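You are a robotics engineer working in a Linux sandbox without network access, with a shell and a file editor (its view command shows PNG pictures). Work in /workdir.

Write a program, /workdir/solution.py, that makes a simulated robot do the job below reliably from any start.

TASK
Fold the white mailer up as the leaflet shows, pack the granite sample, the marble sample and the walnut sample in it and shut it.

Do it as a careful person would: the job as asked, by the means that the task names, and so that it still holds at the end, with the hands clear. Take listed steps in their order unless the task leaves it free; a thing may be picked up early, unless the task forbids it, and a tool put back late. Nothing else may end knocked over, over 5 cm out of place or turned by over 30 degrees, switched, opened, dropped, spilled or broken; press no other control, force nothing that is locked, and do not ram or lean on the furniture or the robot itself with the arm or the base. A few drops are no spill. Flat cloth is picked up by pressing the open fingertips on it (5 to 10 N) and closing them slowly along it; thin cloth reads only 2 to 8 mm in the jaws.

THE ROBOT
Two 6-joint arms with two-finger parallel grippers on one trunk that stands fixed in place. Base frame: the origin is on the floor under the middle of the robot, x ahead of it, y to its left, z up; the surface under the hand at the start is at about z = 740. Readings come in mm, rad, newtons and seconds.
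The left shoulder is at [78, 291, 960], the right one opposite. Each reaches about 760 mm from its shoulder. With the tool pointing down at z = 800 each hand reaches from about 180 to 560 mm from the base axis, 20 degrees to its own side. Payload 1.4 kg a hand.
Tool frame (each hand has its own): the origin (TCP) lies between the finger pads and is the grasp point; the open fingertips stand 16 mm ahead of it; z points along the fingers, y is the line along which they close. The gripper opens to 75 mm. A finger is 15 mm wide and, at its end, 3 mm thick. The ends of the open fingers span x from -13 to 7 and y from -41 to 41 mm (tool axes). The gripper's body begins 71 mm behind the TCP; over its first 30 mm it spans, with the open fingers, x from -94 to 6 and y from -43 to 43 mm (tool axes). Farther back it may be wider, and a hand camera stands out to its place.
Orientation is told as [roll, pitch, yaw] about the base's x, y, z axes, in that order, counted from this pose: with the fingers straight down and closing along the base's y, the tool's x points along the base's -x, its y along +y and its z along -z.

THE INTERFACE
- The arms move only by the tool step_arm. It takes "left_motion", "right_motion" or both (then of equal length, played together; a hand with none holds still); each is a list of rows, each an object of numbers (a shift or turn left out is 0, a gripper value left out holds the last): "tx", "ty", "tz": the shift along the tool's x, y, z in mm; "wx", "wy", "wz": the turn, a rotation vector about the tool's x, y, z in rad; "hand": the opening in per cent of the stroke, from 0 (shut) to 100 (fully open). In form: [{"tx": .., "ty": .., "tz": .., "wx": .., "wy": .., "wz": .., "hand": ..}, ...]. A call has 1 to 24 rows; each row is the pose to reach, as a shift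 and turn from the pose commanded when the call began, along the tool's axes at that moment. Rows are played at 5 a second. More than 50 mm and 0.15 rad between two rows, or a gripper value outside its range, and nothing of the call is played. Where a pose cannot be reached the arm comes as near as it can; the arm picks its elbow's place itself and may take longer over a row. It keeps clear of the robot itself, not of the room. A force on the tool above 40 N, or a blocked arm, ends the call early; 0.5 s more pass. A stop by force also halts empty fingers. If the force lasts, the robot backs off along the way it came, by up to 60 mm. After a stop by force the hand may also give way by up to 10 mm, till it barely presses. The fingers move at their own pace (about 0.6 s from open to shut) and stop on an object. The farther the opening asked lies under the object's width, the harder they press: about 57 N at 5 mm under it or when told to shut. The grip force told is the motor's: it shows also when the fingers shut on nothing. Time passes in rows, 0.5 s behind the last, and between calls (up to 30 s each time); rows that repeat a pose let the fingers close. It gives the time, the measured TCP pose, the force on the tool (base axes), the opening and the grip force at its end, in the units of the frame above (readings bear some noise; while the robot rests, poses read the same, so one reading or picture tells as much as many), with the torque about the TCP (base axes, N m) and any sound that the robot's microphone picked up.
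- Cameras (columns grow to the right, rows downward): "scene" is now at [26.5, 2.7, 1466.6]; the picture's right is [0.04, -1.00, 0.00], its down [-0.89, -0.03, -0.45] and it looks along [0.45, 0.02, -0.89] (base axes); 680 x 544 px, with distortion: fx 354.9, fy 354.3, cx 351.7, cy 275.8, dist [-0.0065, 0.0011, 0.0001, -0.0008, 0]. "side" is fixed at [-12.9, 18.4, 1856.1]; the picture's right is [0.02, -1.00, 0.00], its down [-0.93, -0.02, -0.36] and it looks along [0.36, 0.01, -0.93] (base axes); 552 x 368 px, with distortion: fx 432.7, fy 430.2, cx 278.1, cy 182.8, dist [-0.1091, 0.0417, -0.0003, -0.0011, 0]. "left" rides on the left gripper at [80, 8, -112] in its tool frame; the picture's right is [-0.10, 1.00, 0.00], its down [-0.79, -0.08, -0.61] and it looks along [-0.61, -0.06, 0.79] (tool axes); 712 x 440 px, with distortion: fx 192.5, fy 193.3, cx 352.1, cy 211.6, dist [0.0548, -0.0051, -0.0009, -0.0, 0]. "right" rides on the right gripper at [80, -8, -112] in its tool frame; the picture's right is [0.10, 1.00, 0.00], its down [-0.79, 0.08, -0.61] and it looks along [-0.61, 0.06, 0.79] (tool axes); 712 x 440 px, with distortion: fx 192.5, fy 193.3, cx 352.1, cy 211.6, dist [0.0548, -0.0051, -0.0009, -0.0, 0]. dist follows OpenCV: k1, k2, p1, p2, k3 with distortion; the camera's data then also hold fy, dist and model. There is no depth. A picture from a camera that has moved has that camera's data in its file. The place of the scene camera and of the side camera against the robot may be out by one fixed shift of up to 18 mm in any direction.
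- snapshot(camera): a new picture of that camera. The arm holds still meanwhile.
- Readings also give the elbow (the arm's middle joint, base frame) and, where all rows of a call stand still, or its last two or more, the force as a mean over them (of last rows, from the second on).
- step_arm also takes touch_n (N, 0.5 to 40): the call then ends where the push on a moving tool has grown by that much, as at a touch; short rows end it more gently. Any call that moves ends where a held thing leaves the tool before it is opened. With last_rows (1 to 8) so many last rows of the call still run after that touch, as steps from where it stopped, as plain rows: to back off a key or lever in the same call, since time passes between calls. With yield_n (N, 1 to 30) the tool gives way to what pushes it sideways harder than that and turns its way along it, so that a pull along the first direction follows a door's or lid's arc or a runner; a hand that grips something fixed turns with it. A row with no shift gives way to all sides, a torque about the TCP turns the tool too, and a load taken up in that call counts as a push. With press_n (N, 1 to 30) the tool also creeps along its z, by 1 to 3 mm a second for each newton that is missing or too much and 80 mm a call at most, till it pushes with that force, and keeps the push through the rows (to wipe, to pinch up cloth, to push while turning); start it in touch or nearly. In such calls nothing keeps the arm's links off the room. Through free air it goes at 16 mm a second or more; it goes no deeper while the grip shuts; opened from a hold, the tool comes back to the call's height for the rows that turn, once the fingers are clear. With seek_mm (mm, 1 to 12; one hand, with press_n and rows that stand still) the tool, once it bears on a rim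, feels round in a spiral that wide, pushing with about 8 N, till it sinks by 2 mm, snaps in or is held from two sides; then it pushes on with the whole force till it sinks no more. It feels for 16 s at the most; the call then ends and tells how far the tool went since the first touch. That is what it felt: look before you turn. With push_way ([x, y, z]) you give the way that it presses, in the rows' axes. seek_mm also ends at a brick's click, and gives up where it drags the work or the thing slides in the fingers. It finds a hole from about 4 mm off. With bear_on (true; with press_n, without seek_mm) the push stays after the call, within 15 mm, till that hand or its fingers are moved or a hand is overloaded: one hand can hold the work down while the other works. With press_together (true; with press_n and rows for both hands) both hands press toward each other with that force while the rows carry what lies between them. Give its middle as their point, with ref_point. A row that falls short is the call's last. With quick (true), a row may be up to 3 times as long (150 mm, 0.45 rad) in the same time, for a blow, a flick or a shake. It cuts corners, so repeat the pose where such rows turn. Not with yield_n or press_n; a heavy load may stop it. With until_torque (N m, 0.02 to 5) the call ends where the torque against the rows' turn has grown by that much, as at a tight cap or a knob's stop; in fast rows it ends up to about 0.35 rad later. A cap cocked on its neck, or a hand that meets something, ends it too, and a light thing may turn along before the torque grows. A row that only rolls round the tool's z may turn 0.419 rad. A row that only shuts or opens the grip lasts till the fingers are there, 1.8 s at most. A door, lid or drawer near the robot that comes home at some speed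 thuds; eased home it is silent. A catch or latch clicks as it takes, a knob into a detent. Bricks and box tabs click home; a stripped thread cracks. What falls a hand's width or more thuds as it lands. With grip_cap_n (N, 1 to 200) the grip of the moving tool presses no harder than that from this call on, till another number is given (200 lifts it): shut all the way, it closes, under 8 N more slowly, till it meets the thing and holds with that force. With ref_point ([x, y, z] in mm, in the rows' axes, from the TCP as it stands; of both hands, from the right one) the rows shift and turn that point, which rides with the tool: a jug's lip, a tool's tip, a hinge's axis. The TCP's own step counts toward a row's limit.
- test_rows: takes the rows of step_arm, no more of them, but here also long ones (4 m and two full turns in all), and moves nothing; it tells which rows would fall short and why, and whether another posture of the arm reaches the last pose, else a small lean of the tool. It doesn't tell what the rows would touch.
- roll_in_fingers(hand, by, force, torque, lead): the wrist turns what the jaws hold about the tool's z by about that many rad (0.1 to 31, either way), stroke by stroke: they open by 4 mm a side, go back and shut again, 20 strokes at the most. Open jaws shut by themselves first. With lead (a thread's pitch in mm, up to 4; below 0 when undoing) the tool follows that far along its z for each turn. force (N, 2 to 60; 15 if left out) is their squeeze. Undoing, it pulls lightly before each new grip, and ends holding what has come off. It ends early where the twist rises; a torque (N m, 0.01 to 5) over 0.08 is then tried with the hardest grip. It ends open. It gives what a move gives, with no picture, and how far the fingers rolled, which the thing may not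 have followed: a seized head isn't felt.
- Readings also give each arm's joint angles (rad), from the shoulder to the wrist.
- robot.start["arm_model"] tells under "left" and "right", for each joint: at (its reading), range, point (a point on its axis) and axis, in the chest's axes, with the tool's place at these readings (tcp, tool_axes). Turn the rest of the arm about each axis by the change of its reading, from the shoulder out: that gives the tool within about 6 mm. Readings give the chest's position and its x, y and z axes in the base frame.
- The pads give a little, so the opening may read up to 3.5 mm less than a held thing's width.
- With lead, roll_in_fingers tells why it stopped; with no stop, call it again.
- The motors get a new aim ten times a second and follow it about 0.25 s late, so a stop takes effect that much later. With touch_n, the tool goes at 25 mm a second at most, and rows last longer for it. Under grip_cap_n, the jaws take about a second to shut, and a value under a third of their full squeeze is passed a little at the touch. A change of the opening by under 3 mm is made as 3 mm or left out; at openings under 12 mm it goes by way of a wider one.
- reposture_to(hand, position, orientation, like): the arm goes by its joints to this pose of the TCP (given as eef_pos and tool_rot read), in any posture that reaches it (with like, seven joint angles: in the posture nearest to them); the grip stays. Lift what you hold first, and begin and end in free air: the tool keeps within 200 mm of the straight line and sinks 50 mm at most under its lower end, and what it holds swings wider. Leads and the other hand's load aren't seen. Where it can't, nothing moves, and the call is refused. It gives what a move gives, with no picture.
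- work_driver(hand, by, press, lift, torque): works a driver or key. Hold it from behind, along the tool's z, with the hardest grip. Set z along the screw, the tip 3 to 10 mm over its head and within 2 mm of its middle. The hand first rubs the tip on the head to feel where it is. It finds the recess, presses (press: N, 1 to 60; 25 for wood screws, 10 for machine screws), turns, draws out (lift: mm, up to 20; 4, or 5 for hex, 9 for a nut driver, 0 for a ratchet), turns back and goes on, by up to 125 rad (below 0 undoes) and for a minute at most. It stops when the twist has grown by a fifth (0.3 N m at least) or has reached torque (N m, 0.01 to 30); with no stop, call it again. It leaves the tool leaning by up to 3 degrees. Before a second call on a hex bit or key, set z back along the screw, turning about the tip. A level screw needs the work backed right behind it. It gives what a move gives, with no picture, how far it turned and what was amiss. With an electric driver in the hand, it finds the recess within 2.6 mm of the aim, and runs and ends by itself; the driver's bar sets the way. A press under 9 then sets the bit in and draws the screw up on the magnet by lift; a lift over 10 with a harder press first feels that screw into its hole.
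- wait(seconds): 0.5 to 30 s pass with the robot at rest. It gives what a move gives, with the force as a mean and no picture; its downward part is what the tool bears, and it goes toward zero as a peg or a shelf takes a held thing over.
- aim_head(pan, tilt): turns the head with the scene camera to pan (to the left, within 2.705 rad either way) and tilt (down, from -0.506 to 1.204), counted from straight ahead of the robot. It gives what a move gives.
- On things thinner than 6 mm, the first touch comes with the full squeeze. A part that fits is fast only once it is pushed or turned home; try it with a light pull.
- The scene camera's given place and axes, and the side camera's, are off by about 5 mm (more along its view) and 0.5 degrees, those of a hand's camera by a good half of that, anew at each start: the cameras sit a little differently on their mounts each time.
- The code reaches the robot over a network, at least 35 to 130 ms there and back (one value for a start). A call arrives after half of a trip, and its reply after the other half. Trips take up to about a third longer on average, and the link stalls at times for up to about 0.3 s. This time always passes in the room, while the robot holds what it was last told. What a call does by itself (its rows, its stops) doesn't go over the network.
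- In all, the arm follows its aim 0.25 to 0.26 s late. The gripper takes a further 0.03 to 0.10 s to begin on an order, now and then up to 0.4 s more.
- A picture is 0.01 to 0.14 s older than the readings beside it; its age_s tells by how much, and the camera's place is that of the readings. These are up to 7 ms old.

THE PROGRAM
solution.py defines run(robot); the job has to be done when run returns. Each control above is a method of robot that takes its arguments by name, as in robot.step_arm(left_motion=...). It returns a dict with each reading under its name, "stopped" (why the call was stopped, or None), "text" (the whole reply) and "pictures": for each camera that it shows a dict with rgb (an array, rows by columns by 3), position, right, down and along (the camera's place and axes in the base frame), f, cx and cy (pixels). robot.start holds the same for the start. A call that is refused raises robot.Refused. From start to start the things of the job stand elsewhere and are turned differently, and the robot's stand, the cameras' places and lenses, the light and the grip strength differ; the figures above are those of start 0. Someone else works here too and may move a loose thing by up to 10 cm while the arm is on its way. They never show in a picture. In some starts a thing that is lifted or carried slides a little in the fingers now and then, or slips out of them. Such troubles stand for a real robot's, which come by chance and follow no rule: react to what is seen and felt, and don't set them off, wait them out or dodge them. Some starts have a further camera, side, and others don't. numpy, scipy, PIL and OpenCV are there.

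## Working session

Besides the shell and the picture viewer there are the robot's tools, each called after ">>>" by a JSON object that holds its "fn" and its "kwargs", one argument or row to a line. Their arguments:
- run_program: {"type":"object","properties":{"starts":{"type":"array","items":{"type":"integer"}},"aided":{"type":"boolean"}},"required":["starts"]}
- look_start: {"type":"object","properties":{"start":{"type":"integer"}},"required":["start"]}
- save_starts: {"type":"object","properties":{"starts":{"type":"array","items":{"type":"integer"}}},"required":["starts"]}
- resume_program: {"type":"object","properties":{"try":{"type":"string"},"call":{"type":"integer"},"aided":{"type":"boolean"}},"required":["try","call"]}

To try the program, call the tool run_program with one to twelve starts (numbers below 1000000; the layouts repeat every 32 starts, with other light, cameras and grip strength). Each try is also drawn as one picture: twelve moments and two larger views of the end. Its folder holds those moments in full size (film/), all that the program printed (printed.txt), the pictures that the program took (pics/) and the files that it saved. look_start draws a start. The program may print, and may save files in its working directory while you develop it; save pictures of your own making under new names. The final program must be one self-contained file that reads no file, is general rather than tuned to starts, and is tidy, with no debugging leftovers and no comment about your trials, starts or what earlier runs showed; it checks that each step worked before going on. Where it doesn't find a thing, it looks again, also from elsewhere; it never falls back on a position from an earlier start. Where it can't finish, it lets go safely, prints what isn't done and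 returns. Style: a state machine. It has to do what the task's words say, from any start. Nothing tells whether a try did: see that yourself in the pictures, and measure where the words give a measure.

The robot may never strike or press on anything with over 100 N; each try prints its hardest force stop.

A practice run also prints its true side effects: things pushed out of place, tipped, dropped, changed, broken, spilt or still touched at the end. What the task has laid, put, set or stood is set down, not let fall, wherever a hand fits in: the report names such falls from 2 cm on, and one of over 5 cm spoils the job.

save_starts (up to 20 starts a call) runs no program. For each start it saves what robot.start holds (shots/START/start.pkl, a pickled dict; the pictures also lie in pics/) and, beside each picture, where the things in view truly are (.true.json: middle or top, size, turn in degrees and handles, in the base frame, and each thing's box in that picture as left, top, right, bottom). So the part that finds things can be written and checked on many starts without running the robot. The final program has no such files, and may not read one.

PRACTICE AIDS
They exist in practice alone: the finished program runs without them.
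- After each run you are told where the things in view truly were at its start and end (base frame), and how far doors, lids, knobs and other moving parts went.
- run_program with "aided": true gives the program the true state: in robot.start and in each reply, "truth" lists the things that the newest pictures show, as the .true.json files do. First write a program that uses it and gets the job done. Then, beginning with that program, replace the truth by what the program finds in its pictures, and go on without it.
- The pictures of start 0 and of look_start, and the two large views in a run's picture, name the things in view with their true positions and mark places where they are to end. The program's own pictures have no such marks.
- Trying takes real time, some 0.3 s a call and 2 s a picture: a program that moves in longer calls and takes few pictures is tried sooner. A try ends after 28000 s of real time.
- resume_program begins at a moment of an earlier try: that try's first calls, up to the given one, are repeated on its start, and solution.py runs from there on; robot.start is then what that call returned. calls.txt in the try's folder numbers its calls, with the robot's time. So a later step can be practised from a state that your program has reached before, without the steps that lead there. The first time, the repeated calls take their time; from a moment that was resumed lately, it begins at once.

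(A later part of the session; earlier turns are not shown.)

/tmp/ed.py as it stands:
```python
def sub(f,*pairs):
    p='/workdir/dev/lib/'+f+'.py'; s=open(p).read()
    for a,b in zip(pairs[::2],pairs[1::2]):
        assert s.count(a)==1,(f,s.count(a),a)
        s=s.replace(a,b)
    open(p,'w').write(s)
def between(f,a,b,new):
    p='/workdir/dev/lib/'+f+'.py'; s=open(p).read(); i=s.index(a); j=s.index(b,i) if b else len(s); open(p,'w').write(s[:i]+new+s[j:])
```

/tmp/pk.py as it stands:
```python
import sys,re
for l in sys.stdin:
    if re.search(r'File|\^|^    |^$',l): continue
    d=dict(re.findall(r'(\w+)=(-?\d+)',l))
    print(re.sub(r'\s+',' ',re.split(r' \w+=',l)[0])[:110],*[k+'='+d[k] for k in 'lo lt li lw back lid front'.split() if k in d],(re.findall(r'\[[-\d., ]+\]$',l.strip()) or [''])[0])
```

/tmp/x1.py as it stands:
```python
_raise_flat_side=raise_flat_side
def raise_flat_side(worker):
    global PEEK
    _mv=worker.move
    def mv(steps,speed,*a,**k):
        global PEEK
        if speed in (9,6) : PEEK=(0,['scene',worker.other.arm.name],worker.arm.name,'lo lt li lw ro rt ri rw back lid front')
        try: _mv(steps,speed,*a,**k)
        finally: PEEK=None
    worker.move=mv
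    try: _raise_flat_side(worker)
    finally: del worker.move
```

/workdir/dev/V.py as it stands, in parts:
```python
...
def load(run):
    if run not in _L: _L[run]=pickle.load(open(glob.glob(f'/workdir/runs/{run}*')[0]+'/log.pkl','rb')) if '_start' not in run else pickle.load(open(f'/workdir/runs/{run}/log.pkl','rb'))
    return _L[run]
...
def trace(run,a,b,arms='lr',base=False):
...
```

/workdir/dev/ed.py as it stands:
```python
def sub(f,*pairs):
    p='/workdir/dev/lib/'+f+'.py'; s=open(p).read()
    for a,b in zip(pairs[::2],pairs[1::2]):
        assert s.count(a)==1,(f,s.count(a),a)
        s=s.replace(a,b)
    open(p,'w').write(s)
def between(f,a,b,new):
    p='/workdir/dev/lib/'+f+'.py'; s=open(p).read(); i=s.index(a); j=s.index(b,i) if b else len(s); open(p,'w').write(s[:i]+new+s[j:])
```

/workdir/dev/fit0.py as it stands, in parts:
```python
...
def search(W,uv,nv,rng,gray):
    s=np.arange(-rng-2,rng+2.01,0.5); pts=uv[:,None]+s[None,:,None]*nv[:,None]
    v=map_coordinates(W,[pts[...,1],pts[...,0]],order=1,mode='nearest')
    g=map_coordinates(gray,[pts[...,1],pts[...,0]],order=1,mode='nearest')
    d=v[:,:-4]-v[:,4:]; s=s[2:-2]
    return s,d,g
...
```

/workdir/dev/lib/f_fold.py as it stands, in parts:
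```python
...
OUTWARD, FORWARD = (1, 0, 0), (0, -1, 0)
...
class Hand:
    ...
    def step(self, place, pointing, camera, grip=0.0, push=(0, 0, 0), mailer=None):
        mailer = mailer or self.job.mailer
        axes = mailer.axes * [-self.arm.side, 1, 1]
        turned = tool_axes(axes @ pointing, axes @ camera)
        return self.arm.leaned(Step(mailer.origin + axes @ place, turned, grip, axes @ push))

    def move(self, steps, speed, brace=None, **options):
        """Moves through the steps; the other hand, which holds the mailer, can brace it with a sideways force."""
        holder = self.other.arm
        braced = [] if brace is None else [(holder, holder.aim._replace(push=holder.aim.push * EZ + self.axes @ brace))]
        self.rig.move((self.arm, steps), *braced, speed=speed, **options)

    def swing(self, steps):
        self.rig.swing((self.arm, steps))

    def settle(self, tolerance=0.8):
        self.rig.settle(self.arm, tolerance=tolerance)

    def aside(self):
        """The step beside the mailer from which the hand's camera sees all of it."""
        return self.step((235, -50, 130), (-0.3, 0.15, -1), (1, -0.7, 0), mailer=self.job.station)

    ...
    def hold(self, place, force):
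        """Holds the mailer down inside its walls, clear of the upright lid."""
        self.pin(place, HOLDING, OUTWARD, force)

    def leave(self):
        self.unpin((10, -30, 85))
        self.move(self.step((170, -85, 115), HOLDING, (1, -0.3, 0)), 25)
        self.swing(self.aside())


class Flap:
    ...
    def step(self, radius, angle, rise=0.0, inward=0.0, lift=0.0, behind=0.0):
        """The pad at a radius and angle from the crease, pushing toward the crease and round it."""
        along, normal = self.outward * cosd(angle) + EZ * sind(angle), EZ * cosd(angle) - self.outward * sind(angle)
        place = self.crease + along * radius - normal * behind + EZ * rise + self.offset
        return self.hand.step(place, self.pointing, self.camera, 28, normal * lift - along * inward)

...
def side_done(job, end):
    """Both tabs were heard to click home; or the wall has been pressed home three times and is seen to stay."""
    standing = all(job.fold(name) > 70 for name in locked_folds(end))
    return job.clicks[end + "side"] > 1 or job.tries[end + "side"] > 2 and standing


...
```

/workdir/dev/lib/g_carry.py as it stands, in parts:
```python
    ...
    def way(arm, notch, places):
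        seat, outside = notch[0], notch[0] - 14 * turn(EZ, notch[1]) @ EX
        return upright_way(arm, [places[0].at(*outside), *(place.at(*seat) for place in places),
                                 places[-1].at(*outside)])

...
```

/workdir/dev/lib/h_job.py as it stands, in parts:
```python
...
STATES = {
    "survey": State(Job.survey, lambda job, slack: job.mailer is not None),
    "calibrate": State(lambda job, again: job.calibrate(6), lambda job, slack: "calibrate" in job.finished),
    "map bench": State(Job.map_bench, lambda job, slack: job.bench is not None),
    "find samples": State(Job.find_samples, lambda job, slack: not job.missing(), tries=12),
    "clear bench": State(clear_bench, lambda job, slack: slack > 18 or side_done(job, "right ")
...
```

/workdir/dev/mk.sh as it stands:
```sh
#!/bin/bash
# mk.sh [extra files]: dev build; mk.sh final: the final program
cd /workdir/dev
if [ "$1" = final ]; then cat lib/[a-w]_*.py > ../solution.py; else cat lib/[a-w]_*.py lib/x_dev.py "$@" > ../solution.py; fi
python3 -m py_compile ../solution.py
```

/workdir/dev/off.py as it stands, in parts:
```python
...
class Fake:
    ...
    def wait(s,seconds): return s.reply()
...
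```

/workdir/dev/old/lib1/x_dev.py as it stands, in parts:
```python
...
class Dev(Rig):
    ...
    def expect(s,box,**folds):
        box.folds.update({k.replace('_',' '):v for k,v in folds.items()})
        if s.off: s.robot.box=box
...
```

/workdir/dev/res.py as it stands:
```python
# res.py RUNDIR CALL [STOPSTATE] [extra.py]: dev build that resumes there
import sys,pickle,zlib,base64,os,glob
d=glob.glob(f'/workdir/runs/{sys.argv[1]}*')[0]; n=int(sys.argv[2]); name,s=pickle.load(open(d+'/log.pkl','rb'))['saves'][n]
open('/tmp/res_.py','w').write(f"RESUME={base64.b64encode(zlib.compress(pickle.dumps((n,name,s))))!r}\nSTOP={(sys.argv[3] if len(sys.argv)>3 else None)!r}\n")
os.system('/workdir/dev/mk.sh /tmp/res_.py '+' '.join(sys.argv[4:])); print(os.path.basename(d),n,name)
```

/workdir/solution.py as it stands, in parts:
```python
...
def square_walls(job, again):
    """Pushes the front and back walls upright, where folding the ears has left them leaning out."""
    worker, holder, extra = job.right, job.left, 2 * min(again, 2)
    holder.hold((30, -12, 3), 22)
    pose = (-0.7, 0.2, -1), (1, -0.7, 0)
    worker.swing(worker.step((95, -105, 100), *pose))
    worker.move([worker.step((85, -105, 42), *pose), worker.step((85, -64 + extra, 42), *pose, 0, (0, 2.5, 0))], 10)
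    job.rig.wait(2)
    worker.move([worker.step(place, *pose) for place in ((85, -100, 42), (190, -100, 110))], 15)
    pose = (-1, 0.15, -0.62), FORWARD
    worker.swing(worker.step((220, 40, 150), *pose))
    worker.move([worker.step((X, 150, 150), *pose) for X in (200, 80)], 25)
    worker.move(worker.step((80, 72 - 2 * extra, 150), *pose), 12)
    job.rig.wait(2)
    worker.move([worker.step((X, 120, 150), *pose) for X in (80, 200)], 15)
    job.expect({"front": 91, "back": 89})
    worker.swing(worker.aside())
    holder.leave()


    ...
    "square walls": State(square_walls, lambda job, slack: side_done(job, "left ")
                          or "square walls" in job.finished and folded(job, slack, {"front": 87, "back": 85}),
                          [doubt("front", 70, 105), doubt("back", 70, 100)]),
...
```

```bash
cd /workdir/dev; for d in ../runs/091_*; do echo "$(basename $d) $(grep -E " mv:" $d/log.txt | python3 -c "
import sys,re
for i,l in enumerate(sys.stdin):
    if i in(1,3): print(re.sub(r'\s+',' ',re.search(r'mv:\d+ (.*?) g',l)[1]),*[k+'='+v for k,v in re.findall(r'(\w+)=(-?\d+)',l) if k in (('lt','front','back') if i<2 else ('rt','front','back'))],end=' | ')")"; done; python3 /tmp/pk.py < ../runs/088*/log.txt | head -24
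```

```text
091_start67 [ 96.3 -11.5 47.7] [ 2 -2 4] lt=74 front=91 back=90 | [ 96.4 -13.4 46.9] [0 0 5] rt=99 front=90 | 
091_start76 [ 95.5 -12. 48.9] [0 0 4] lt=72 front=91 back=89 | [ 94.9 -12.4 48.4] [-1 -1 3] rt=90 front=88 | 
091_start78 [ 95.8 -12.9 47.8] [-1 0 4] lt=75 front=91 back=90 | [ 94.9 -12.5 48.2] [0 1 4] rt=98 front=90 | 
091_start79 [ 95.9 -12.2 47. ] [0 0 4] lt=99 front=91 back=89 | [ 96.8 -12.8 47.4] [0 1 4] rt=99 front=91 | 
091_start80 [ 97.4 -12.3 47.5] [0 0 3] lt=73 front=91 back=89 | [ 95. -12.7 48. ] [ 1 -2 2] rt=98 front=90 | 
091_start82 [ 95.1 -11.7 47.8] [-1 1 4] lt=79 front=91 back=90 | [ 95.6 -12.6 47.5] [-1 0 3] rt=98 front=90 | 
091_start83 [ 96.3 -12.6 47.1] [ 3 -2 3] lt=70 front=91 back=90 | [ 97.5 -12.6 47.5] [0 0 4] rt=98 front=90 | 
091_start84 [ 95.1 -11.3 49.2] [0 0 5] lt=98 front=91 back=90 | [ 97.3 -12.9 47.7] [ 0 -1 5] rt=99 front=90 | 
091_start85 [ 96. -12.3 47.5] [-1 0 3] lt=76 front=91 back=89 | [ 94.7 -11.7 47.6] [-1 1 4] rt=96 front=88 | 
091_start97 [ 95.1 -11.7 47.6] [0 0 4] lt=76 front=91 back=90 | [ 95.5 -12.8 47.5] [ 3 -3 4] rt=99 front=90 | 
[359] >>> left side  
[383] engage:1096 [232.4 -9.9 64.3] [ 1 -1 2] g28 lo=0 lt=11 li=-2 back=92 lid=2 front=91 [384.0, -32.0, -90.0]
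[386] engage:1097 [232. -12.3 11.7] [ 1 -2 3] g28 lo=0 lt=11 li=-2 back=92 front=91 [384.0, -32.0, -90.0]
[389] settle:379 [233.2 -9.3 10.4] [-1 -3 1] g28 lo=0 lt=11 li=-2 back=92 front=91 [384.0, -32.0, -90.0]
[392] settle:379 [233.3 -9.3 10.6] [0 0 1] g28 lo=0 lt=11 li=-2 back=92 front=91 [384.0, -32.0, -90.0]
[395] engage:1099 [234.9 -9.2 1.2] [-1 2 5] g28 lo=-0 lt=6 li=-3 back=92 front=91 [384.0, -32.0, -90.0]
[398] engage:1103 [230.1 -10. 0.5] [ 9 4 14] g29 lo=-0 lt=5 li=-3 back=92 front=91 [384.0, -32.0, -90.0]
[401] engage:1105 [219.9 -9.3 2.4] [ 7 -2 1] g28 lo=-0 lt=7 li=-2 back=92 front=91 [384.0, -32.0, -90.0]
[404] scoop:1119 [193.1 -8. 59.6] [3 0 0] g28 lo=9 lt=34 li=12 lw=0 back=92 front=91 [385.0, -32.0, -90.0]
[407] scoop:1119 [175.7 -7.2 71.2] [ 3 -3 -1] g28 lo=13 lt=45 li=13 lw=0 back=92 front=91 [385.0, -32.0, -90.0]
[411] scoop:1125 [235. -8.5 99.6] [-1 0 -1] g28 lt=22 li=1 lw=0 back=92 lid=2 front=91 [385.0, -32.0, -90.0]
[416] raise_flat_side:1397 [265.5 -11.1 60.6] [-2 -3 2] g0 lo=-0 lt=22 li=1 back=92 lid=2 front=91 [385.0, -32.0, -90.0]
[419] raise_flat_side:1398 [226.4 -12. 5.4] [1 2 0] g0 lo=-0 lt=22 li=1 back=92 front=91 [385.0, -32.0, -90.0]
[422] raise_flat_side:1399 [108.4 -11. 102.1] [ 4 -4 1] g75 lo=87 lt=42 li=9 lw=1 back=91 front=91 [385.0, -33.0, -90.0]
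[425] raise_flat_side:1401 [ 93.9 -10.9 48.8] [-1 0 3] g72 lo=88 lt=98 li=15 lw=1 back=91 front=91 [385.0, -33.0, -90.0]
[428] roll_side:1453 [94. -9.8 26.5] [ 0 -2 4] g30 lo=90 lt=99 li=53 lw=1 back=91 front=91 [385.0, -33.0, -90.0]
[431] hover:1054 [ 93.8 -10.2 26.2] [ 0 -1 4] g30 lo=90 lt=99 li=53 back=91 front=91 [384.0, -33.0, -91.0]
[434] lock_side:1427 [ 92. -10.1 10.9] [ 4 -4 2] g35 lo=90 lt=98 li=57 back=91 front=91 [384.0, -32.0, -91.0]
[437] settle:379 [ 91.4 -10.9 10.2] [-1 2 1] g34 lo=90 lt=98 li=57 back=91 front=91 [384.0, -32.0, -91.0]
[440] settle:379 [ 91.3 -12.3 9.5] [0 2 2] g35 lo=90 lt=98 li=57 back=91 front=91 [383.0, -32.0, -91.0]
[441] ! step_arm ['stopped in row 5 (left hand): the held thing left the tool; the commanded pose is now the m 
[443] lock_side:1429 [ 99.8 -12.7 11.1] [-2 3 -2] g12 lo=90 lt=70 li=107 back=90 front=91 [382.0, -36.0, -90.0]
[446] lock_side:1429 [ 99.9 -12.8 10.9] [ 0 -1 0] g15 lo=90 lt=70 li=107 back=90 front=91 [382.0, -36.0, -90.0]
[449] lock_side:1429 [102.4 -13.5 11.1] [-2 1 -2] g15 lo=90 lt=70 li=107 back=90 front=91 [382.0, -34.0, -90.0]Traceback (most recent call last):
  File "/tmp/pk.py", line 5, in <module>
    print(re.sub(r'\s+',' ',re.split(r' \w+=',l)[0])[:110],*[k+'='+d[k] for k in 'lo lt li lw back lid front'.split() if k in d],(re.findall(r'\[[-\d., ]+\]$',l.strip()) or [''])[0])
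    ~~~~~^^^^^^^^^^^^^^^^^^^^^^^^^^^^^^^^^^^^^^^^^^^^^^^^^^^^^^^^^^^^^^^^^^^^^^^^^^^^^^^^^^^^^^^^^^^^^^^^^^^^^^^^^^^^^^^^^^^^^^^^^^^^^^^^^^^^^^^^^^^^^^^^^^^^^^^^^^^^^^^^^^^^^^^^^^^^^
BrokenPipeError: [Errno 32] Broken pipe
```

```bash
cd /workdir/dev; cat V.py | head -60; grep -n "def pose" -B2 -A14 lib/a_kin.py
```

```text
# helpers for looking at dev logs
exec(open('/workdir/dev/L.py').read())
src=open('/workdir/dev/lib/x_dev.py').read(); exec(src[src.index('def plain'):src.index('def _picture')])
np.set_printoptions(precision=1,suppress=True,linewidth=200)
_L={}
def load(run):
    if run not in _L: _L[run]=pickle.load(open(glob.glob(f'/workdir/runs/{run}*')[0]+'/log.pkl','rb')) if '_start' not in run else pickle.load(open(f'/workdir/runs/{run}/log.pkl','rb'))
    return _L[run]
def job_at(run,n):
    """job, picture, truth of picture call n"""
    L=load(run); e=next(e for e in L['pics'] if e['n']>=n); s=rich(e['state']); job=Job(Rob(s['reply'])); restore(job,s)
    k=[k for k in L['saves'] if k<=e['n']]
    b=rich(L['saves'][max(k)][1])['bench'] if k else None
    if b: restore(job,s|dict(bench=b))
    d=dict(e['pic']); d['rgb']=cv2.imdecode(d['png'],1)[:,:,::-1]
    return job,Picture(d,job.rig,getattr(job.rig,e['cam'],None)),e['truth']
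def trace(run,a,b,arms='lr',base=False):
    L=load(run)
    for t in L['trace']:
        if a<=t[1][0]<=b:
            n,k,r,aims=rich(t); job=job_at(run,max([e['n'] for e in L['pics'] if e['n']<=n] or [n]))[0]; job.rig.take(r); out=f'{n}'
            nxt=[rich(u)[3] for u in L['trace'] if u[1][0]>n][:1] or [aims]
            for h,(aim,trim) in zip(job.hands,nxt[0]):
                if h.arm.name[0] in arms:
                    A,o=(np.eye(3),vec(0,0,740)) if base else (h.axes,job.mailer.origin)
                    out+=f' {h.arm.name[0]} aim{(aim.p-o)@A} at{(h.arm.pose().p-o)@A} F{(h.arm.force@A).round().astype(int)} g{h.arm.gap:.0f}'
            print(out)
def crop(p,im,centre,w,h,sc):
    c=(p.project(centre)*sc).astype(int); im=cv2.copyMakeBorder(im,h,h,w,w,0); return im[c[1]+h//2:c[1]+h//2+h,c[0]+w//2:c[0]+w//2+w]
def view(run,ns,w=400,h=300,sc=2,cols=3,edges=True,at=(0,20,40)):
    ims=[]
    for n in ns:
        job,p,T=job_at(run,n); s=sc*(1 if p.arm else 1.6)
        im=draw(p,job.mailer,s) if edges else cv2.resize(p.rgb[:,:,::-1],None,fx=s,fy=s,interpolation=cv2.INTER_CUBIC)
        ims.append(crop(p,im,job.mailer.at(*at),w,h,s)); cv2.putText(ims[-1],str(n),(3,14),0,.5,(0,0,255))
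    sheet(ims,cols)
199-        return points[0] + tilt @ (p - points[0]) + c[18:21], tilt @ R
200-
201:    def pose(self):
202-        """Where the fingertips truly are."""
203-        p, R = self.true_tcp(self.joints)
204-        p = p + self.read[0] - forward(self.side, self.joints)[0]
205-        return Step(p + R @ TIP, R, self.gap)
206-
207-    def spheres(self):
208-        """Centres and radii of spheres that cover the arm; the last three cover its camera."""
209-        tips, points = self.pose(), forward(self.side, self.joints)[2]
210-        fingers = [(x, way * (self.gap / 2 + r / 3), -back, r) for x, back, r in FINGER_SPHERES for way in (-1, 1)]
211-        hand = np.array(fingers + HAND_SPHERES)
212-        along = np.linspace(0, 1, 6)[:, None]
213-        links = np.vstack([points[1] + (points[2] - points[1]) * along, points[2] + (points[3] - points[2]) * along,
214-                           points[4], points[4] - 45 * tips.R[:, 2]])
215-        return np.vstack([links, tips.p + hand[:, :3] @ tips.R.T]), np.concatenate([np.full(14, 54.0), hand[:, 3]])
```

```bash
cd /workdir/dev; cat > /tmp/a.py <<'E'
exec(open('/workdir/dev/V.py').read())
import io,contextlib
for d in sorted(glob.glob('/workdir/runs/091_*')):
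    run=d.split('/')[-1]; L=load(run); n=[k for k,v in L['saves'].items() if v[0]=='square walls'][0]
    f=io.StringIO()
    with contextlib.redirect_stdout(f): trace(run,n+5,n+14,'r')
    print(run,[l for l in f.getvalue().split('\n') if re.search(r'aim\[ *85\. +-64',l)][-1:])
E
python3 /tmp/a.py
```

```text
091_start67 []
091_start76 []
091_start78 []
091_start79 ['351 r aim[ 85. -64.  42.] at[ 85.4 -71.7  43.7] F[ 5 -8  8] g0']
091_start80 []
091_start82 []
091_start83 []
091_start84 []
091_start85 []
091_start97 []
```

```bash
cd /workdir/dev; sed -i 's/trace(run,n+5,n+14/trace(run,n+2,n+14/; s/r.aim\\\[ \*85\\. +-64.,l)\]\[-1:\]/r"aim\\[ *8[3-7]\\.\\d* +-6",l)][-1:]/' /tmp/a.py; python3 /tmp/a.py
```

```text
091_start67 ['347 r aim[ 84.9 -63.7  42. ] at[ 83.1 -70.9  44.2] F[ 4 -3  9] g0']
091_start76 ['333 r aim[ 85.  -63.8  42. ] at[ 84.6 -69.1  44.3] F[ 2 -7  6] g0']
091_start78 ['312 r aim[ 84.8 -63.9  42. ] at[ 84.6 -72.3  43.3] F[ 3 -9 10] g0']
091_start79 ['351 r aim[ 85. -64.  42.] at[ 85.4 -71.7  43.7] F[ 5 -8  8] g0']
091_start80 ['335 r aim[ 84.7 -64.3  42. ] at[ 84.7 -71.1  42.9] F[ 2 -8  3] g0']
091_start82 ['309 r aim[ 84.5 -64.6  42. ] at[ 82.7 -71.8  43.5] F[ 5 -6  8] g0']
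091_start83 ['289 r aim[ 84.8 -64.2  42. ] at[ 85.6 -71.9  44. ] F[ 5 -9  9] g0']
091_start84 ['302 r aim[ 84.8 -64.4  42. ] at[ 84.5 -69.2  43.4] F[  4 -10  10] g0']
091_start85 ['285 r aim[ 84.7 -63.9  42. ] at[ 84.8 -70.2  44.1] F[ 6 -9 12] g0']
091_start97 ['339 r aim[ 85.4 -64.4  42. ] at[ 84.6 -69.9  44. ] F[ 2 -8  7] g0']
```

```bash
cd /workdir/dev; grep -n ">>> square walls" ../runs/091_start67/log.txt; cp /tmp/x1.py /tmp/pkflat.py; cat > /tmp/x2.py <<'E'
def square_walls(job, again):
    global PEEK
    worker, holder, extra = job.right, job.left, 2 * min(again, 2)
    holder.hold((30, -12, 3), 22)
    pose = (-0.7, 0.2, -1), (1, -0.7, 0)
    worker.swing(worker.step((95, -105, 100), *pose))
    worker.move(worker.step((85, -92, 55), *pose), 10)
    worker.settle()
    PEEK=(0,['scene','left'],'right','lo lt li lw back lid front')
    for Y in (-78,-76,-75,-74,-73):
        worker.move(worker.step((85, Y, 55), *pose), 5)
    worker.move([worker.step(place, *pose) for place in ((85, -100, 55), (190, -100, 110))], 15)
    PEEK=None
    pose = (-1, 0.15, -0.62), FORWARD
    worker.swing(worker.step((220, 40, 150), *pose))
    worker.move([worker.step((X, 150, 150), *pose) for X in (200, 80)], 25)
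    worker.move(worker.step((80, 72 - 2 * extra, 150), *pose), 12)
    job.rig.wait(2)
    worker.move([worker.step((X, 120, 150), *pose) for X in (80, 200)], 15)
    job.expect({"front": 89, "back": 89})
    worker.swing(worker.aside())
    holder.leave()
STATES['square walls']=STATES['square walls']._replace(act=square_walls,holds=lambda job,slack:'square walls' in job.finished or side_done(job,'left '))
E
sed -i 's/{v:.0f}. for k,v in T.items() if short(k) in PEEK/{v:.1f}'"'"' for k,v in T.items() if short(k) in PEEK/' lib/x_dev.py; grep -n "in PEEK\[3\]" lib/x_dev.py | cut -c1-200
```

```text
47:[337] >>> square walls  t=606 real=693
43:    say('     ',where,h.place,(h.arm.force@h.axes).round().astype(int),f'g{h.arm.gap:.0f}',*[f'{short(k)}={v:.1f}' for k,v in T.items() if short(k) in PEEK[3].split()],c['centre'][:2]+[c['yaw']] if
```

```bash
cd /workdir/dev; python3 res.py 091_start67 337 "flatten wing" /tmp/pkflat.py /tmp/x2.py
```

```text
091_start67 337 square walls
```

>>> {"fn": "resume_program", "kwargs": {
  "try": "091_start67",
  "call": 337,
  "aided": true
}}

```text
start 67: the program ran to its end; ended at 744 s after 91 calls; force stops 0; side effects: none; picture: runs/092_start67/film.png
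truly, at the start (base frame, mm): white mailer middle [355.0, -81.0, 741.0], turned -143.0 degrees; granite sample middle [499.0, 224.0, 749.0], turned -163.0 degrees; white mailer inside top [357.0, -84.0, 743.0], turned -143.0 degrees; marble sample middle [360.0, 250.0, 749.0], turned -23.0 degrees; walnut sample middle [249.0, -346.0, 749.0], turned -53.0 degrees; white mailer right outer wall middle [242.0, -165.0, 741.0], turned to 0.0 degrees (shut 90.0, open 0.0); white mailer back wall middle [410.0, -156.0, 741.0], turned to -0.0 degrees (shut 90.0, open 0.0); white mailer right back ear middle [303.0, -234.0, 741.0], turned to 0.0 degrees (shut 90.0, open 0.0); white mailer right wall top middle [214.0, -185.0, 741.0], turned to 0.0 degrees (shut 90.0, open 0.0); white mailer front wall middle [299.0, -7.0, 741.0], turned to 0.0 degrees (shut 90.0, open 0.0); white mailer right front ear middle [194.0, -86.0, 741.0], turned to -0.0 degrees (shut 90.0, open 0.0); white mailer right inner wall middle [187.0, -206.0, 741.0], turned to 0.0 degrees (shut 90.0, open 0.0); white mailer lid middle [465.0, -229.0, 741.0], turned to -0.0 degrees (shut 90.0, open 0.0); white mailer right lid wing middle [369.0, -302.0, 741.0], turned to 0.0 degrees (shut 90.0, open 0.0); white mailer left outer wall middle [467.0, 3.0, 741.0], turned to 0.0 degrees (shut 90.0, open 0.0); white mailer left front ear middle [406.0, 72.0, 741.0], turned to -0.0 degrees (shut 90.0, open 0.0)
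truly, at the end (base frame, mm): white mailer middle [383.0, -28.0, 741.0], turned -90.0 degrees; granite sample middle [489.0, 329.0, 749.0], turned -150.0 degrees; white mailer inside top [387.0, -28.0, 743.0], turned -90.0 degrees; marble sample middle [353.0, 326.0, 749.0], turned -10.0 degrees; walnut sample middle [351.0, -412.0, 749.0], turned -61.0 degrees; white mailer right inner wall middle [384.0, -237.0, 742.0], turned to -0.0 degrees (shut 90.0, open 0.0); white mailer left wall top middle [383.0, 77.0, 804.0], turned to 92.8 degrees (shut 90.0, open 0.0); white mailer left lid wing middle [446.0, 93.0, 865.0], turned to 0.1 degrees (shut 90.0, open 0.0); white mailer right lid wing middle [435.0, -145.0, 865.0], turned to 29.5 degrees (shut 90.0, open 0.0); white mailer right wall top middle [384.0, -203.0, 742.0], turned to 0.0 degrees (shut 90.0, open 0.0); white mailer left front ear middle [348.0, 77.0, 773.0], turned to 89.5 degrees (shut 90.0, open 0.0); white mailer left outer wall middle [383.0, 81.0, 773.0], turned to 89.6 degrees (shut 90.0, open 0.0); white mailer left inner wall middle [383.0, 73.0, 773.0], turned to 86.5 degrees (shut 90.0, open 0.0); white mailer right front ear middle [348.0, -132.0, 773.0], turned to 92.2 degrees (shut 90.0, open 0.0); white mailer right outer wall middle [384.0, -168.0, 742.0], turned to 0.3 degrees (shut 90.0, open 0.0); white mailer left back ear middle [418.0, 77.0, 772.0], turned to 89.5 degrees (shut 90.0, open 0.0)
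truly, parts that move: white mailer right outer wall turns from 90 (shut) to 0 (open) degrees: 0 at the start, 0 to 0.3 on the way, 0.3 at the end; white mailer back wall turns from 90 (shut) to 0 (open) degrees: -0 at the start, -0 to 152.9 on the way, 89 at the end; white mailer right back ear turns from 90 (shut) to 0 (open) degrees: 0 at the start, -47.5 to 160.1 on the way, 93.9 at the end; white mailer right wall top turns from 90 (shut) to 0 (open) degrees: 0 at the start, 0 to 0 on the way, 0 at the end; white mailer front wall turns from 90 (shut) to 0 (open) degrees: 0 at the start, 0 to 159.5 on the way, 88.2 at the end; white mailer right front ear turns from 90 (shut) to 0 (open) degrees: -0 at the start, -73.3 to 157.2 on the way, 92.2 at the end; white mailer right inner wall turns from 90 (shut) to 0 (open) degrees: 0 at the start, 0 to 0 on the way, -0 at the end; white mailer lid turns from 90 (shut) to 0 (open) degrees: -0 at the start, -4.5 to 5.8 on the way, 0.7 at the end
end flatten wing {'clear bench': 2}
```

```bash
cd /workdir/dev; cut -c1-170 ../runs/092*/log.txt
```

```text
[337] >>> square walls  t=0 real=456
[350]       square_walls:2372 [ 85.9 -76.9  55. ] [ 1 -4  1] g0 front=82.9 back=78.0 lo=0.0 lt=0.6 lid=1.0 [386.0, -31.0, -90.0]
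[353]       square_walls:2372 [ 86.2 -75.2  54.8] [-1 -2  1] g0 front=84.6 back=78.0 lo=0.0 lt=0.6 lid=1.0 [386.0, -31.0, -90.0]
[356]       square_walls:2372 [ 86.2 -75.1  54.8] [ 1 -3  0] g0 front=84.6 back=78.0 lo=0.0 lt=0.6 lid=1.0 [386.0, -31.0, -90.0]
[359]       square_walls:2372 [ 85.9 -74.5  54.6] [ 0 -2  0] g0 front=85.4 back=78.0 lo=0.0 lt=0.6 lid=1.0 [386.0, -31.0, -90.0]
[362]       square_walls:2372 [ 86.  -72.9  54.7] [ 1 -3  1] g0 front=86.9 back=78.0 lo=0.0 lt=0.6 lid=1.0 [386.0, -31.0, -90.0]
[365]       square_walls:2373 [188.9 -99.7 109.8] [-1 -1 -2] g0 front=86.9 back=78.0 lo=0.0 lt=0.6 lid=1.0 [386.0, -31.0, -90.0]
[377]    = [389.4 -24.9 -90.3]/[386. -31. -90.] front=86/87 back=89/78 lfe=96/93 lbe=95/91 rfe=99/92 rbe=101/94 rw=32/29 
[377] >>> left side  t=654 real=513
[400]       mv:2357 [109.5 -11.2 101.6] [-1  2  0] g75 li=7.1 lt=38.2 front=86.9 lw=0.1 lo=90.3 ro=0.0 back=89.2 [386.0, -31.0, -90.0]
[403]       mv:2357 [ 95.6 -11.7  48.7] [0 0 3] g72 lt=98.9 li=15.2 lo=90.1 front=86.9 ro=0.0 back=89.2 lw=0.1 [386.0, -31.0, -90.0]
[410]    ! step_arm ['stopped in row 5 (left hand): the held thing left the tool; the commanded pose is now the measured one']
[415]    ! step_arm ['heard: click, click']
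[428]    track 3 share 0.85 moved 3.0 [388.2 -22.6 -90.3]
[428]    = [388.2 -22.6 -90.3]/[383. -28. -90.] front=87/87 back=90/89 li=90/86 rfe=99/92 rbe=101/94 rw=31/30 
[428] END STOP
[428] STOPPED at flatten wing t=744 real=607
```

```bash
cd /workdir/dev; python3 - <<'E'
exec(open('/workdir/dev/ed.py').read())
between('f_fold','def square_walls(job, again):','    pose = (-1, 0.15, -0.62), FORWARD\n    worker.swing(worker.step((220, 40, 150)','''def square_walls(job, again):
    """Pushes the front and back walls nearly upright; past upright, they would be in the side wall's way."""
    worker, holder, extra = job.right, job.left, 2 * np.clip(again - job.tries["left side"], 0, 2)
    holder.hold((30, -12, 3), 22)
    pose = (-0.7, 0.2, -1), (1, -0.7, 0)
    worker.swing(worker.step((95, -105, 100), *pose))
    worker.move(worker.step((85, -92, 55), *pose), 10)
    worker.settle()
    worker.move(worker.step((85, -71.5 + extra, 55), *pose), 5)
    job.rig.wait(2)
    worker.move([worker.step(place, *pose) for place in ((85, -100, 55), (190, -100, 110))], 15)
''')
sub('f_fold','''job.expect({"front": 91, "back": 89})''','''job.expect({"front": 88, "back": 89})''')
sub('h_job','{"front": 87, "back": 85}),','{"front": 85, "back": 85}),')
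E
./mk.sh /tmp/pkflat.py && grep -n "def square_walls" -A22 ../solution.py; cat lib/g_carry.py
```

```text
1330:def square_walls(job, again):
1331-    """Pushes the front and back walls nearly upright; past upright, they would be in the side wall's way."""
1332-    worker, holder, extra = job.right, job.left, 2 * np.clip(again - job.tries["left side"], 0, 2)
1333-    holder.hold((30, -12, 3), 22)
1334-    pose = (-0.7, 0.2, -1), (1, -0.7, 0)
1335-    worker.swing(worker.step((95, -105, 100), *pose))
1336-    worker.move(worker.step((85, -92, 55), *pose), 10)
1337-    worker.settle()
1338-    worker.move(worker.step((85, -71.5 + extra, 55), *pose), 5)
1339-    job.rig.wait(2)
1340-    worker.move([worker.step(place, *pose) for place in ((85, -100, 55), (190, -100, 110))], 15)
1341-    pose = (-1, 0.15, -0.62), FORWARD
1342-    worker.swing(worker.step((220, 40, 150), *pose))
1343-    worker.move([worker.step((X, 150, 150), *pose) for X in (200, 80)], 25)
1344-    worker.move(worker.step((80, 72 - 2 * extra, 150), *pose), 12)
1345-    job.rig.wait(2)
1346-    worker.move([worker.step((X, 120, 150), *pose) for X in (80, 200)], 15)
1347-    job.expect({"front": 88, "back": 89})
1348-    worker.swing(worker.aside())
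1349-    holder.leave()
1350-
1351-
1352-def side_folds(end, *angles):


# ---------------------------------------------------------------- sliding things over the bench

PIVOT = vec(0, 60, 0)
OUTLINE = EDGE_PLACE[EDGE_CUT][::4] * [1, 1, 0]

# Inner corners of the blank's outline: a fingertip's place there, and the ways (degrees) between which it can push.
NOTCHES = [(vec(X * sx, Y, 0), 90 + (middle - 90) * sx, spread) for sx in (-1, 1) for X, Y, middle, spread
           in ((169, -67, 135, 45), (169, 67, 225, 45), (119, 128, 198, 68), (98, 246, 215, 35))]


def driven(way):
    """The steps of a way, pulling against the friction that pressing on a thing brings."""
    return [step._replace(push=4.8 * unit(after.p - before.p))
            for before, step, after in zip(way[:1] + way, way, way[1:] + way[-1:])]


def slide(rig, arm, way):
    """Presses the fingertips on a thing and draws it along the steps, which are on its top."""
    rig.move((arm, lifted(way[0], 8)), speed=15)
    rig.settle(arm, tolerance=1.5)
    rig.move((arm, [lifted(way[0], 4)] * 8), press_n=8)
    rig.move((arm, [lifted(step, 4) for step in driven(way)]), speed=50, press_n=8)
    rig.settle(arm, tolerance=3, press_n=8)
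    arm.trim = np.zeros(3)
    rig.move((arm, [lifted(way[-1], height) for height in (4, 20, 55)]), speed=15)
    rig.anchor(arm)


def outline(mailer):
    """Points round the part of the mailer that lies on the bench."""
    turns, shifts = mailer.frames()
    panels = EDGE_PANEL[EDGE_CUT][::4]
    return np.einsum("nij,nj->ni", turns[panels], OUTLINE) + shifts[panels]


def choose_station(bench, flat):
    """Where the mailer is worked on, with the lid away from the robot.

    A flat blank needs bench under the finger that lifts its front wall; far out, it is turned to keep the arms apart.
    """
    x = max(382, bench.front + (153 if flat else 78))
    places = [Mailer(x, y, -90 + (x - 382) / 9) for y in range(-10, -61, -5)]
    return max(places, key=lambda place: min(bench.room(outline(place)).min(), 25) + place.pose[1] / 10)


def stations_between(corners, spacing):
    """Poses (x, y of the pivot, yaw) along straight legs through the corners."""
    poses = [corners[0]]
    for a, b in zip(corners, corners[1:]):
        count = math.ceil((np.linalg.norm((b - a)[:2]) + 2 * abs(b - a)[2]) / spacing)
        poses += [a + (b - a) * k / count for k in range(1, count + 1)]
    return np.array(poses)


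def swept(poses, points):
    """Base-frame places of points (from the pivot, in the mailer's axes) at each of these poses."""
    turned = np.exp(1j * np.radians(poses[:, 2:])) * (points[:, 0] + 1j * points[:, 1])
    return np.stack([turned.real + poses[:, :1], turned.imag + poses[:, 1:2]], -1)


def plan_route(job):
    """The mailer's poses on its way to the station, turning where there is room for it."""
    mailer, bench = job.mailer, job.bench
    start, goal = (vec(*place.at(*PIVOT)[:2], place.pose[2]) for place in (mailer, job.station))
    points, spin = mailer.local(outline(mailer)) - PIVOT, wrap(goal[2] - start[2])
    samples = vec(*[sample.p[:2] for sample in job.samples.values()]).reshape(-1, 2)

    def cost(corners):
        poses = stations_between(corners, 30)
        rim = swept(poses, points)
        middle = swept(poses, vec(0, 15, 0)[None] - PIVOT)[:, 0]
        harm = (3 * np.maximum(20 - bench.room(rim).min(1), 0)
                + 2 * np.maximum(max(bench.front - 38, 170) - rim[..., 0].min(1), 0)
                + np.maximum(max(bench.front + 100, 320) - middle[:, 0], 0) + np.maximum(middle[:, 0] - 500, 0) / 2)
        in_the_way = cdist(samples, rim.reshape(-1, 2)).min(1) < 65
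        return harm.sum() + 10 * len(poses) + 25 * in_the_way.sum() + 20 * len(corners)

    routes = []
    for end in (start[2] + spin, start[2] + spin - math.copysign(360, spin))[:1 + (abs(spin) > 110)]:
        routes.append([start, vec(*goal[:2], end)])
        for x in range(400, 581, 20) if abs(spin) > 10 else ():
            for y in range(-220, 101, 20):
                routes += [[start, vec(x, y, start[2]), vec(x, y, end), vec(*goal[:2], end)],
                           [start, vec(x, y, (start[2] + end) / 2), vec(*goal[:2], end)]]
    return [Mailer(*(pose[:2] - (turn(EZ, pose[2]) @ PIVOT)[:2]), pose[2], mailer.folds)
            for pose in stations_between(min(routes, key=cost), 8)]


def upright_way(arm, line):
    return [arm.leaned(Step(p, tool_axes((0, -0.08 * arm.side, -1), (-0.4, arm.side, 0))), 55) for p in line]


def facing(notch, other):
    """By how many degrees the way to another notch lies inside the ways in which a notch can be pushed."""
    X, Y, _ = other[0] - notch[0]
    return notch[2] - abs(wrap(math.degrees(math.atan2(Y, X)) - notch[1]))


def shoving_ways(job, route):
    """For each arm, the steps of a fingertip that comes into a notch, rides in it and leaves it; or None."""
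    def way(arm, notch, places):
        seat, outside = notch[0], notch[0] - 14 * turn(EZ, notch[1]) @ EX
        return upright_way(arm, [places[0].at(*outside), *(place.at(*seat) for place in places),
                                 places[-1].at(*outside)])

    def usable(arm, step):
        return (step.p[0] > job.bench.front + 20 and job.bench.room(step.p) > 10
                and arm.reaches(step) and arm.reaches(lifted(step, 55))
                and all(math.dist(step.p, sample.p) > 62 for sample in job.samples.values()))

    def options(arm):
        keys = [route[round(k)] for k in np.linspace(0, len(route) - 1, 5)]
        for notch in NOTCHES:
            steps = way(arm, notch, keys)
            if all(usable(arm, step) for step in steps):
                yield notch, [arm.skeleton(step) for step in steps], max(step.R[2, 2] for step in steps)

    best = -np.inf, None
    for (left, left_arm, left_lean), (right, right_arm, right_lean) in product(*map(options, job.rig.arms)):
        spare = min(facing(left, right), facing(right, left), 20)
        merit = spare + math.dist(left[0], right[0]) / 20 - 100 * max(left_lean, right_lean)
        if spare > -5 and merit > best[0] and min(cdist(*arms).min() for arms in zip(left_arm, right_arm)) > 165:
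            best = merit, (left, right)
    return best[1] and {arm: way(arm, notch, route) for arm, notch in zip(job.rig.arms, best[1])}


def shove_blank(job, ways):
    """Shoves the flat blank along, caught between two fingertips that slide lightly over the bench."""
    rig = job.rig
    rig.move(*[(arm, lifted(way[0], 8)) for arm, way in ways.items()], speed=15)
    rig.settle(*ways, tolerance=1.5)
    rig.move(*[(arm, [lifted(way[0], 1)] * 10) for arm, way in ways.items()], press_n=2)
    rig.move(*[(arm, [lifted(step, 1) for step in way[:-1]]) for arm, way in ways.items()], speed=7, press_n=2)
    rig.settle(*ways, tolerance=2, limit=20, press_n=2)
    for arm in ways:
        arm.trim = np.zeros(3)
    rig.move(*[(arm, [lifted(way[-2], 1), lifted(way[-1], 6), lifted(way[-1], 55)]) for arm, way in ways.items()],
             speed=10)
    rig.anchor(*ways)


def leading_ways(job, route):
    """For one of the arms, the steps of open fingers astride the front wall; or None."""
    for tilt in (0.1, 0.5):
        for hand in job.hands:
            way = [Step(place.at(-50 * hand.arm.side, -58, 46),
                        place.axes @ tool_axes((tilt * hand.arm.side, -0.08, -1), (-hand.arm.side, 0, 0)), 34)
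                   for place in route]
            if all(hand.arm.reaches(lifted(step, height)) for step in way for height in (0, 55)):
                return {hand.arm: way}
    return None


def lead_box(job, ways):
    """Draws the mailer along by its front wall."""
    rig, ((arm, way),) = job.rig, ways.items()
    rig.move((arm, way[0]), speed=12)
    rig.settle(arm)
    held = [lifted(step, 2)._replace(grip=0) for step in way]
    rig.move((arm, [way[0]._replace(grip=0)] * 6 + held), speed=8, grip_cap_n=25)
    rig.settle(arm, tolerance=1.5)
    rig.move((arm, [way[-1]._replace(grip=0)] + [way[-1]] * 3 + [lifted(way[-1], 55)]), speed=12, grip_cap_n=200)


def tug_mailer(job):
    """Draws the mailer, by a fingertip on its floor, toward where the hands can get a better hold of it."""
    start = job.mailer.at(0, 0, 4)
    shift = vec(max(job.bench.front + 215, 430), -job.mailer.axes[1, 1] * 70, start[2]) - start
    line = np.linspace(start, start + unit(shift) * min(np.linalg.norm(shift), 90), 12) + 30 * unit(shift)
    arm = job.rig.left if line[0][1] > 0 else job.rig.right
    way = upright_way(arm, line)
    job.rig.swing((arm, lifted(way[0], 55)))
    slide(job.rig, arm, way)
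    job.mailer.pose[:2] += (line[-1] - line[0])[:2]


def move_mailer(job, again):
    """Moves the mailer along its route, as far as the hands can go without letting go."""
    find_ways, follow = (shoving_ways, shove_blank) if job.fold("front") < 45 else (leading_ways, lead_box)
    route = plan_route(job)
    while not (ways := find_ways(job, route)) and len(route) > 3:
        route = route[:len(route) * 3 // 4]
    if ways:
        job.rig.swing(*[(arm, lifted(way[0], 55)) for arm, way in ways.items()])
        job.confirm()
        follow(job, ways)
        job.mailer = route[-1]
    elif job.fold("front") < 45:
        tug_mailer(job)
    else:
        raise Trouble("the mailer is out of reach")
    job.stand_back()


# ---------------------------------------------------------------- samples

# Areas (X from, to, Y from, to, in the mailer's axes) where the hands work close over the bench.
WORK_AREAS = (-300, 300, -150, 110), (-190, 190, 110, 320), (0, 290, 170, 310)
SLOTS = -51, 0, 51


def arm_for(job, sample):
    return job.rig.left if sample.p[1] > job.mailer.pose[1] else job.rig.right


def sample_grip(sample, end, grip, height=0.0):
    """The fingers across a sample, leaning toward one end of it, where the camera is."""
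    along = end * vec(cosd(sample.yaw), sind(sample.yaw), 0)
    return Step(sample.p + along * 8 + EZ * (8 + height), tool_axes(-along * sind(25) - EZ * cosd(25), along), grip)


def end_to_grip(arm, sample):
    """The end from which the arm can take the sample, or None."""
    ends = [end for end in (1, -1)
            if all(arm.reaches(sample_grip(sample, end, 0, height), 0.15) for height in (0, 50))]
    return max(ends, key=lambda end: joint_room(arm.solve(sample_grip(sample, end, 0))), default=None)


def free_room(job, route, points):
    """How far points on the bench are from the mailer's route and from where the hands will work."""
    room = cdist(points[:, :2], np.vstack([outline(place) for place in route[::3] + route[-1:]])[:, :2]).min(1) - 15
    for station in (job.station, choose_station(job.bench, flat=False)):
        X, Y, _ = station.local(points).T
        for left, right, near, far in WORK_AREAS:
            room = np.minimum(room, np.maximum.reduce([left - X, X - right, near - Y, Y - far]))
    return room


def samples_in_the_way(job):
    route = plan_route(job)
    return [kind for kind, sample in job.samples.items()
            if free_room(job, route, sample.p + SAMPLE_CORNERS @ turn(EZ, sample.yaw).T).min() < 0]


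def parking_place(job, kind, route):
    """A free place, well within reach, that the sample can be drawn to in a straight line; and how good it is."""
    sample, bench = job.samples[kind], job.bench
    arm = arm_for(job, sample)
    places = table_grid(np.arange(350, 600, 10.0), np.arange(200, 471, 10.0) * arm.side).reshape(-1, 3)
    ways = sample.p + (places - sample.p) * np.linspace(0.15, 1, 10)[:, None, None]
    others = vec(job.mailer.origin, *[other.p for name, other in job.samples.items() if name != kind])
    reach = np.linalg.norm(places - arm.base, axis=1)
    lacks = [60 - free_room(job, route, places), 70 - bench.room(ways).min(0), bench.front + 60 - places[:, 0],
             105 - cdist(places, others).min(1), reach - 450,
             75 - cdist(ways.reshape(-1, 3), others).min(1).reshape(10, -1).min(0),
             45 - cdist(ways.reshape(-1, 3), outline(job.mailer)).min(1).reshape(10, -1).min(0)]
    cost = np.maximum(lacks, 0).sum(0) + np.linalg.norm(places - sample.p, axis=1) / 20
    return places[cost.argmin()], cost.min()


def approach(job, arm, kind, hover):
    """Brings the hand over a sample, and looks at it from there till it lies where it is thought to."""
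    first = job.samples[kind].p
    for look in range(4):
        before = job.samples[kind]
        job.rig.swing((arm, hover(before)))
        sample, sure = locate_sample([job.rig.picture(arm)], job.mailer, kind, before.p, 36)
        if sure < 0.35:
            break
        job.samples[kind] = sample
        if look and np.linalg.norm(sample.p - before.p) < 5 and abs(wrap(2 * (sample.yaw - before.yaw))) < 20:
            return sample
    del job.samples[kind]
    job.vain[kind].append(first)
    raise Trouble(f"the {kind} sample is not where it was")


def drawing_way(arm, start, end):
    """The steps of shut fingertips that draw a sample by its top from one place to another; or None."""
    line = np.linspace(start, end, math.ceil(np.linalg.norm(end - start) / 8) + 2) + 19 * EZ
    for roll in (0, 45, -45, 90, -90, 110, -110, 20, -20, 70, -70):
        upright = [Step(p, tool_axes(-EZ, turn(EZ, roll) @ (arm.base - p))) for p in line]
        way = [arm.leaned(step, 55) for step in driven(upright)]
        free = [step._replace(push=np.zeros(3)) for step in way]
        if all(arm.reaches(step, 0.03) for step in way + [free[0], lifted(free[0], 55), lifted(free[-1], 55)]):
            return free
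    return None


def draw_sample(job, kind, place):
    """Draws a sample to a place by its middle, or by its leading end. The camera keeps out from over the platform."""
    arm = arm_for(job, job.samples[kind])

    def way_from(sample, least_x=0.0):
        axes, start = turn(EZ, sample.yaw), vec(max(sample.p[0], least_x), *sample.p[1:])
        lead = axes @ np.clip(40 * unit(place - sample.p) @ axes, (-27, -9, 0), (27, 9, 0))
        if way := drawing_way(arm, start, place) or drawing_way(arm, start + lead, place + lead):
            return way
        raise Trouble(f"the {kind} sample is out of reach")

    way = way_from(approach(job, arm, kind, lambda seen: lifted(way_from(seen, 260)[0], 55)))
    job.rig.swing((arm, lifted(way[0], 55)))
    slide(job.rig, arm, way)
    job.samples[kind], sure = locate_sample([job.rig.picture(arm)], job.mailer, kind, place, 50)
    if sure < 0.35:
        del job.samples[kind]


def clear_bench(job, again):
    """Draws one of the samples out of the way."""
    route = plan_route(job)
    choices = {kind: parking_place(job, kind, route) for kind in samples_in_the_way(job)}
    kind = min(choices, key=lambda name: choices[name][1])
    draw_sample(job, kind, choices[kind][0])
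    job.stand_back()


def pack_sample(job, kind, again):
    """Sets a sample down in its third of the box; one that can't be gripped where it lies is drawn nearer first."""
    rig, arm = job.rig, arm_for(job, job.samples[kind])
    end = end_to_grip(arm, job.samples[kind])
    if end is None:
        draw_sample(job, kind, parking_place(job, kind, [job.mailer])[0])
        return job.stand_back()
    camera = sample_grip(job.samples[kind], end, 0).R[:, 0]
    slot = max(SLOTS, key=lambda X: min([50] + [abs(X - place[0]) for place in job.packed.values()]))
    feeling = {} if all(place[0] in SLOTS for place in job.packed.values()) else {"touch_n": 14}

    def taking(sample, grip, height=0.0):
        return sample_grip(sample, np.sign(camera @ turn(EZ, sample.yaw) @ EX), grip, height)

    def setting(X, Y, grip, height=0.0):
        return sample_grip(Sample(job.mailer.at(X, Y, 3), job.mailer.pose[2] + 90), -1, grip, height)

    sample = approach(job, arm, kind, lambda seen: taking(seen, 75, 50))
    rig.move((arm, taking(sample, 68, 18)), speed=12)
    rig.settle(arm)
    rig.move((arm, taking(sample, 68)), speed=6)
    rig.settle(arm)
    rig.move((arm, [taking(sample, 0)] * 5), grip_cap_n=200)
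    del job.samples[kind]
    if not 39 < arm.gap < 48:
        raise Trouble(f"the {kind} sample is not in the fingers")
    rig.carrying, beside = True, -220 * arm.side
    rig.move((arm, taking(sample, 0, 42)), speed=12)
    rig.swing((arm, setting(beside, -15, 0, 42)))
    rig.move((arm, [setting(beside, -15, 0, 85), setting(slot, -10, 0, 85)]), speed=18)
    job.confirm()
    rig.move((arm, [setting(slot, 4, 0, 70), setting(slot, 4, 0, 26)]), speed=12)
    rig.settle(arm)
    rig.move((arm, [setting(slot, 4, 0), setting(slot, 4, 0)._replace(push=-4 * EZ)]), speed=4, **feeling)
    if not 39 < arm.gap < 48:
        raise Trouble(f"the {kind} sample has left the fingers")
    rig.carrying = False
    rig.move((arm, [arm.aim._replace(grip=52, push=np.zeros(3))] * 3
              + [setting(slot, 4, 52, 25), setting(slot, -10, 52, 80)]), speed=10)
    if locate_sample([rig.picture(arm), rig.picture()], job.mailer, kind, job.mailer.at(slot, 4, 3), 20)[1] > 0.25:
        job.packed[kind] = vec(slot, 4, 3)
    rig.move((arm, setting(beside, -15, 52, 90)))
    job.stand_back()
```

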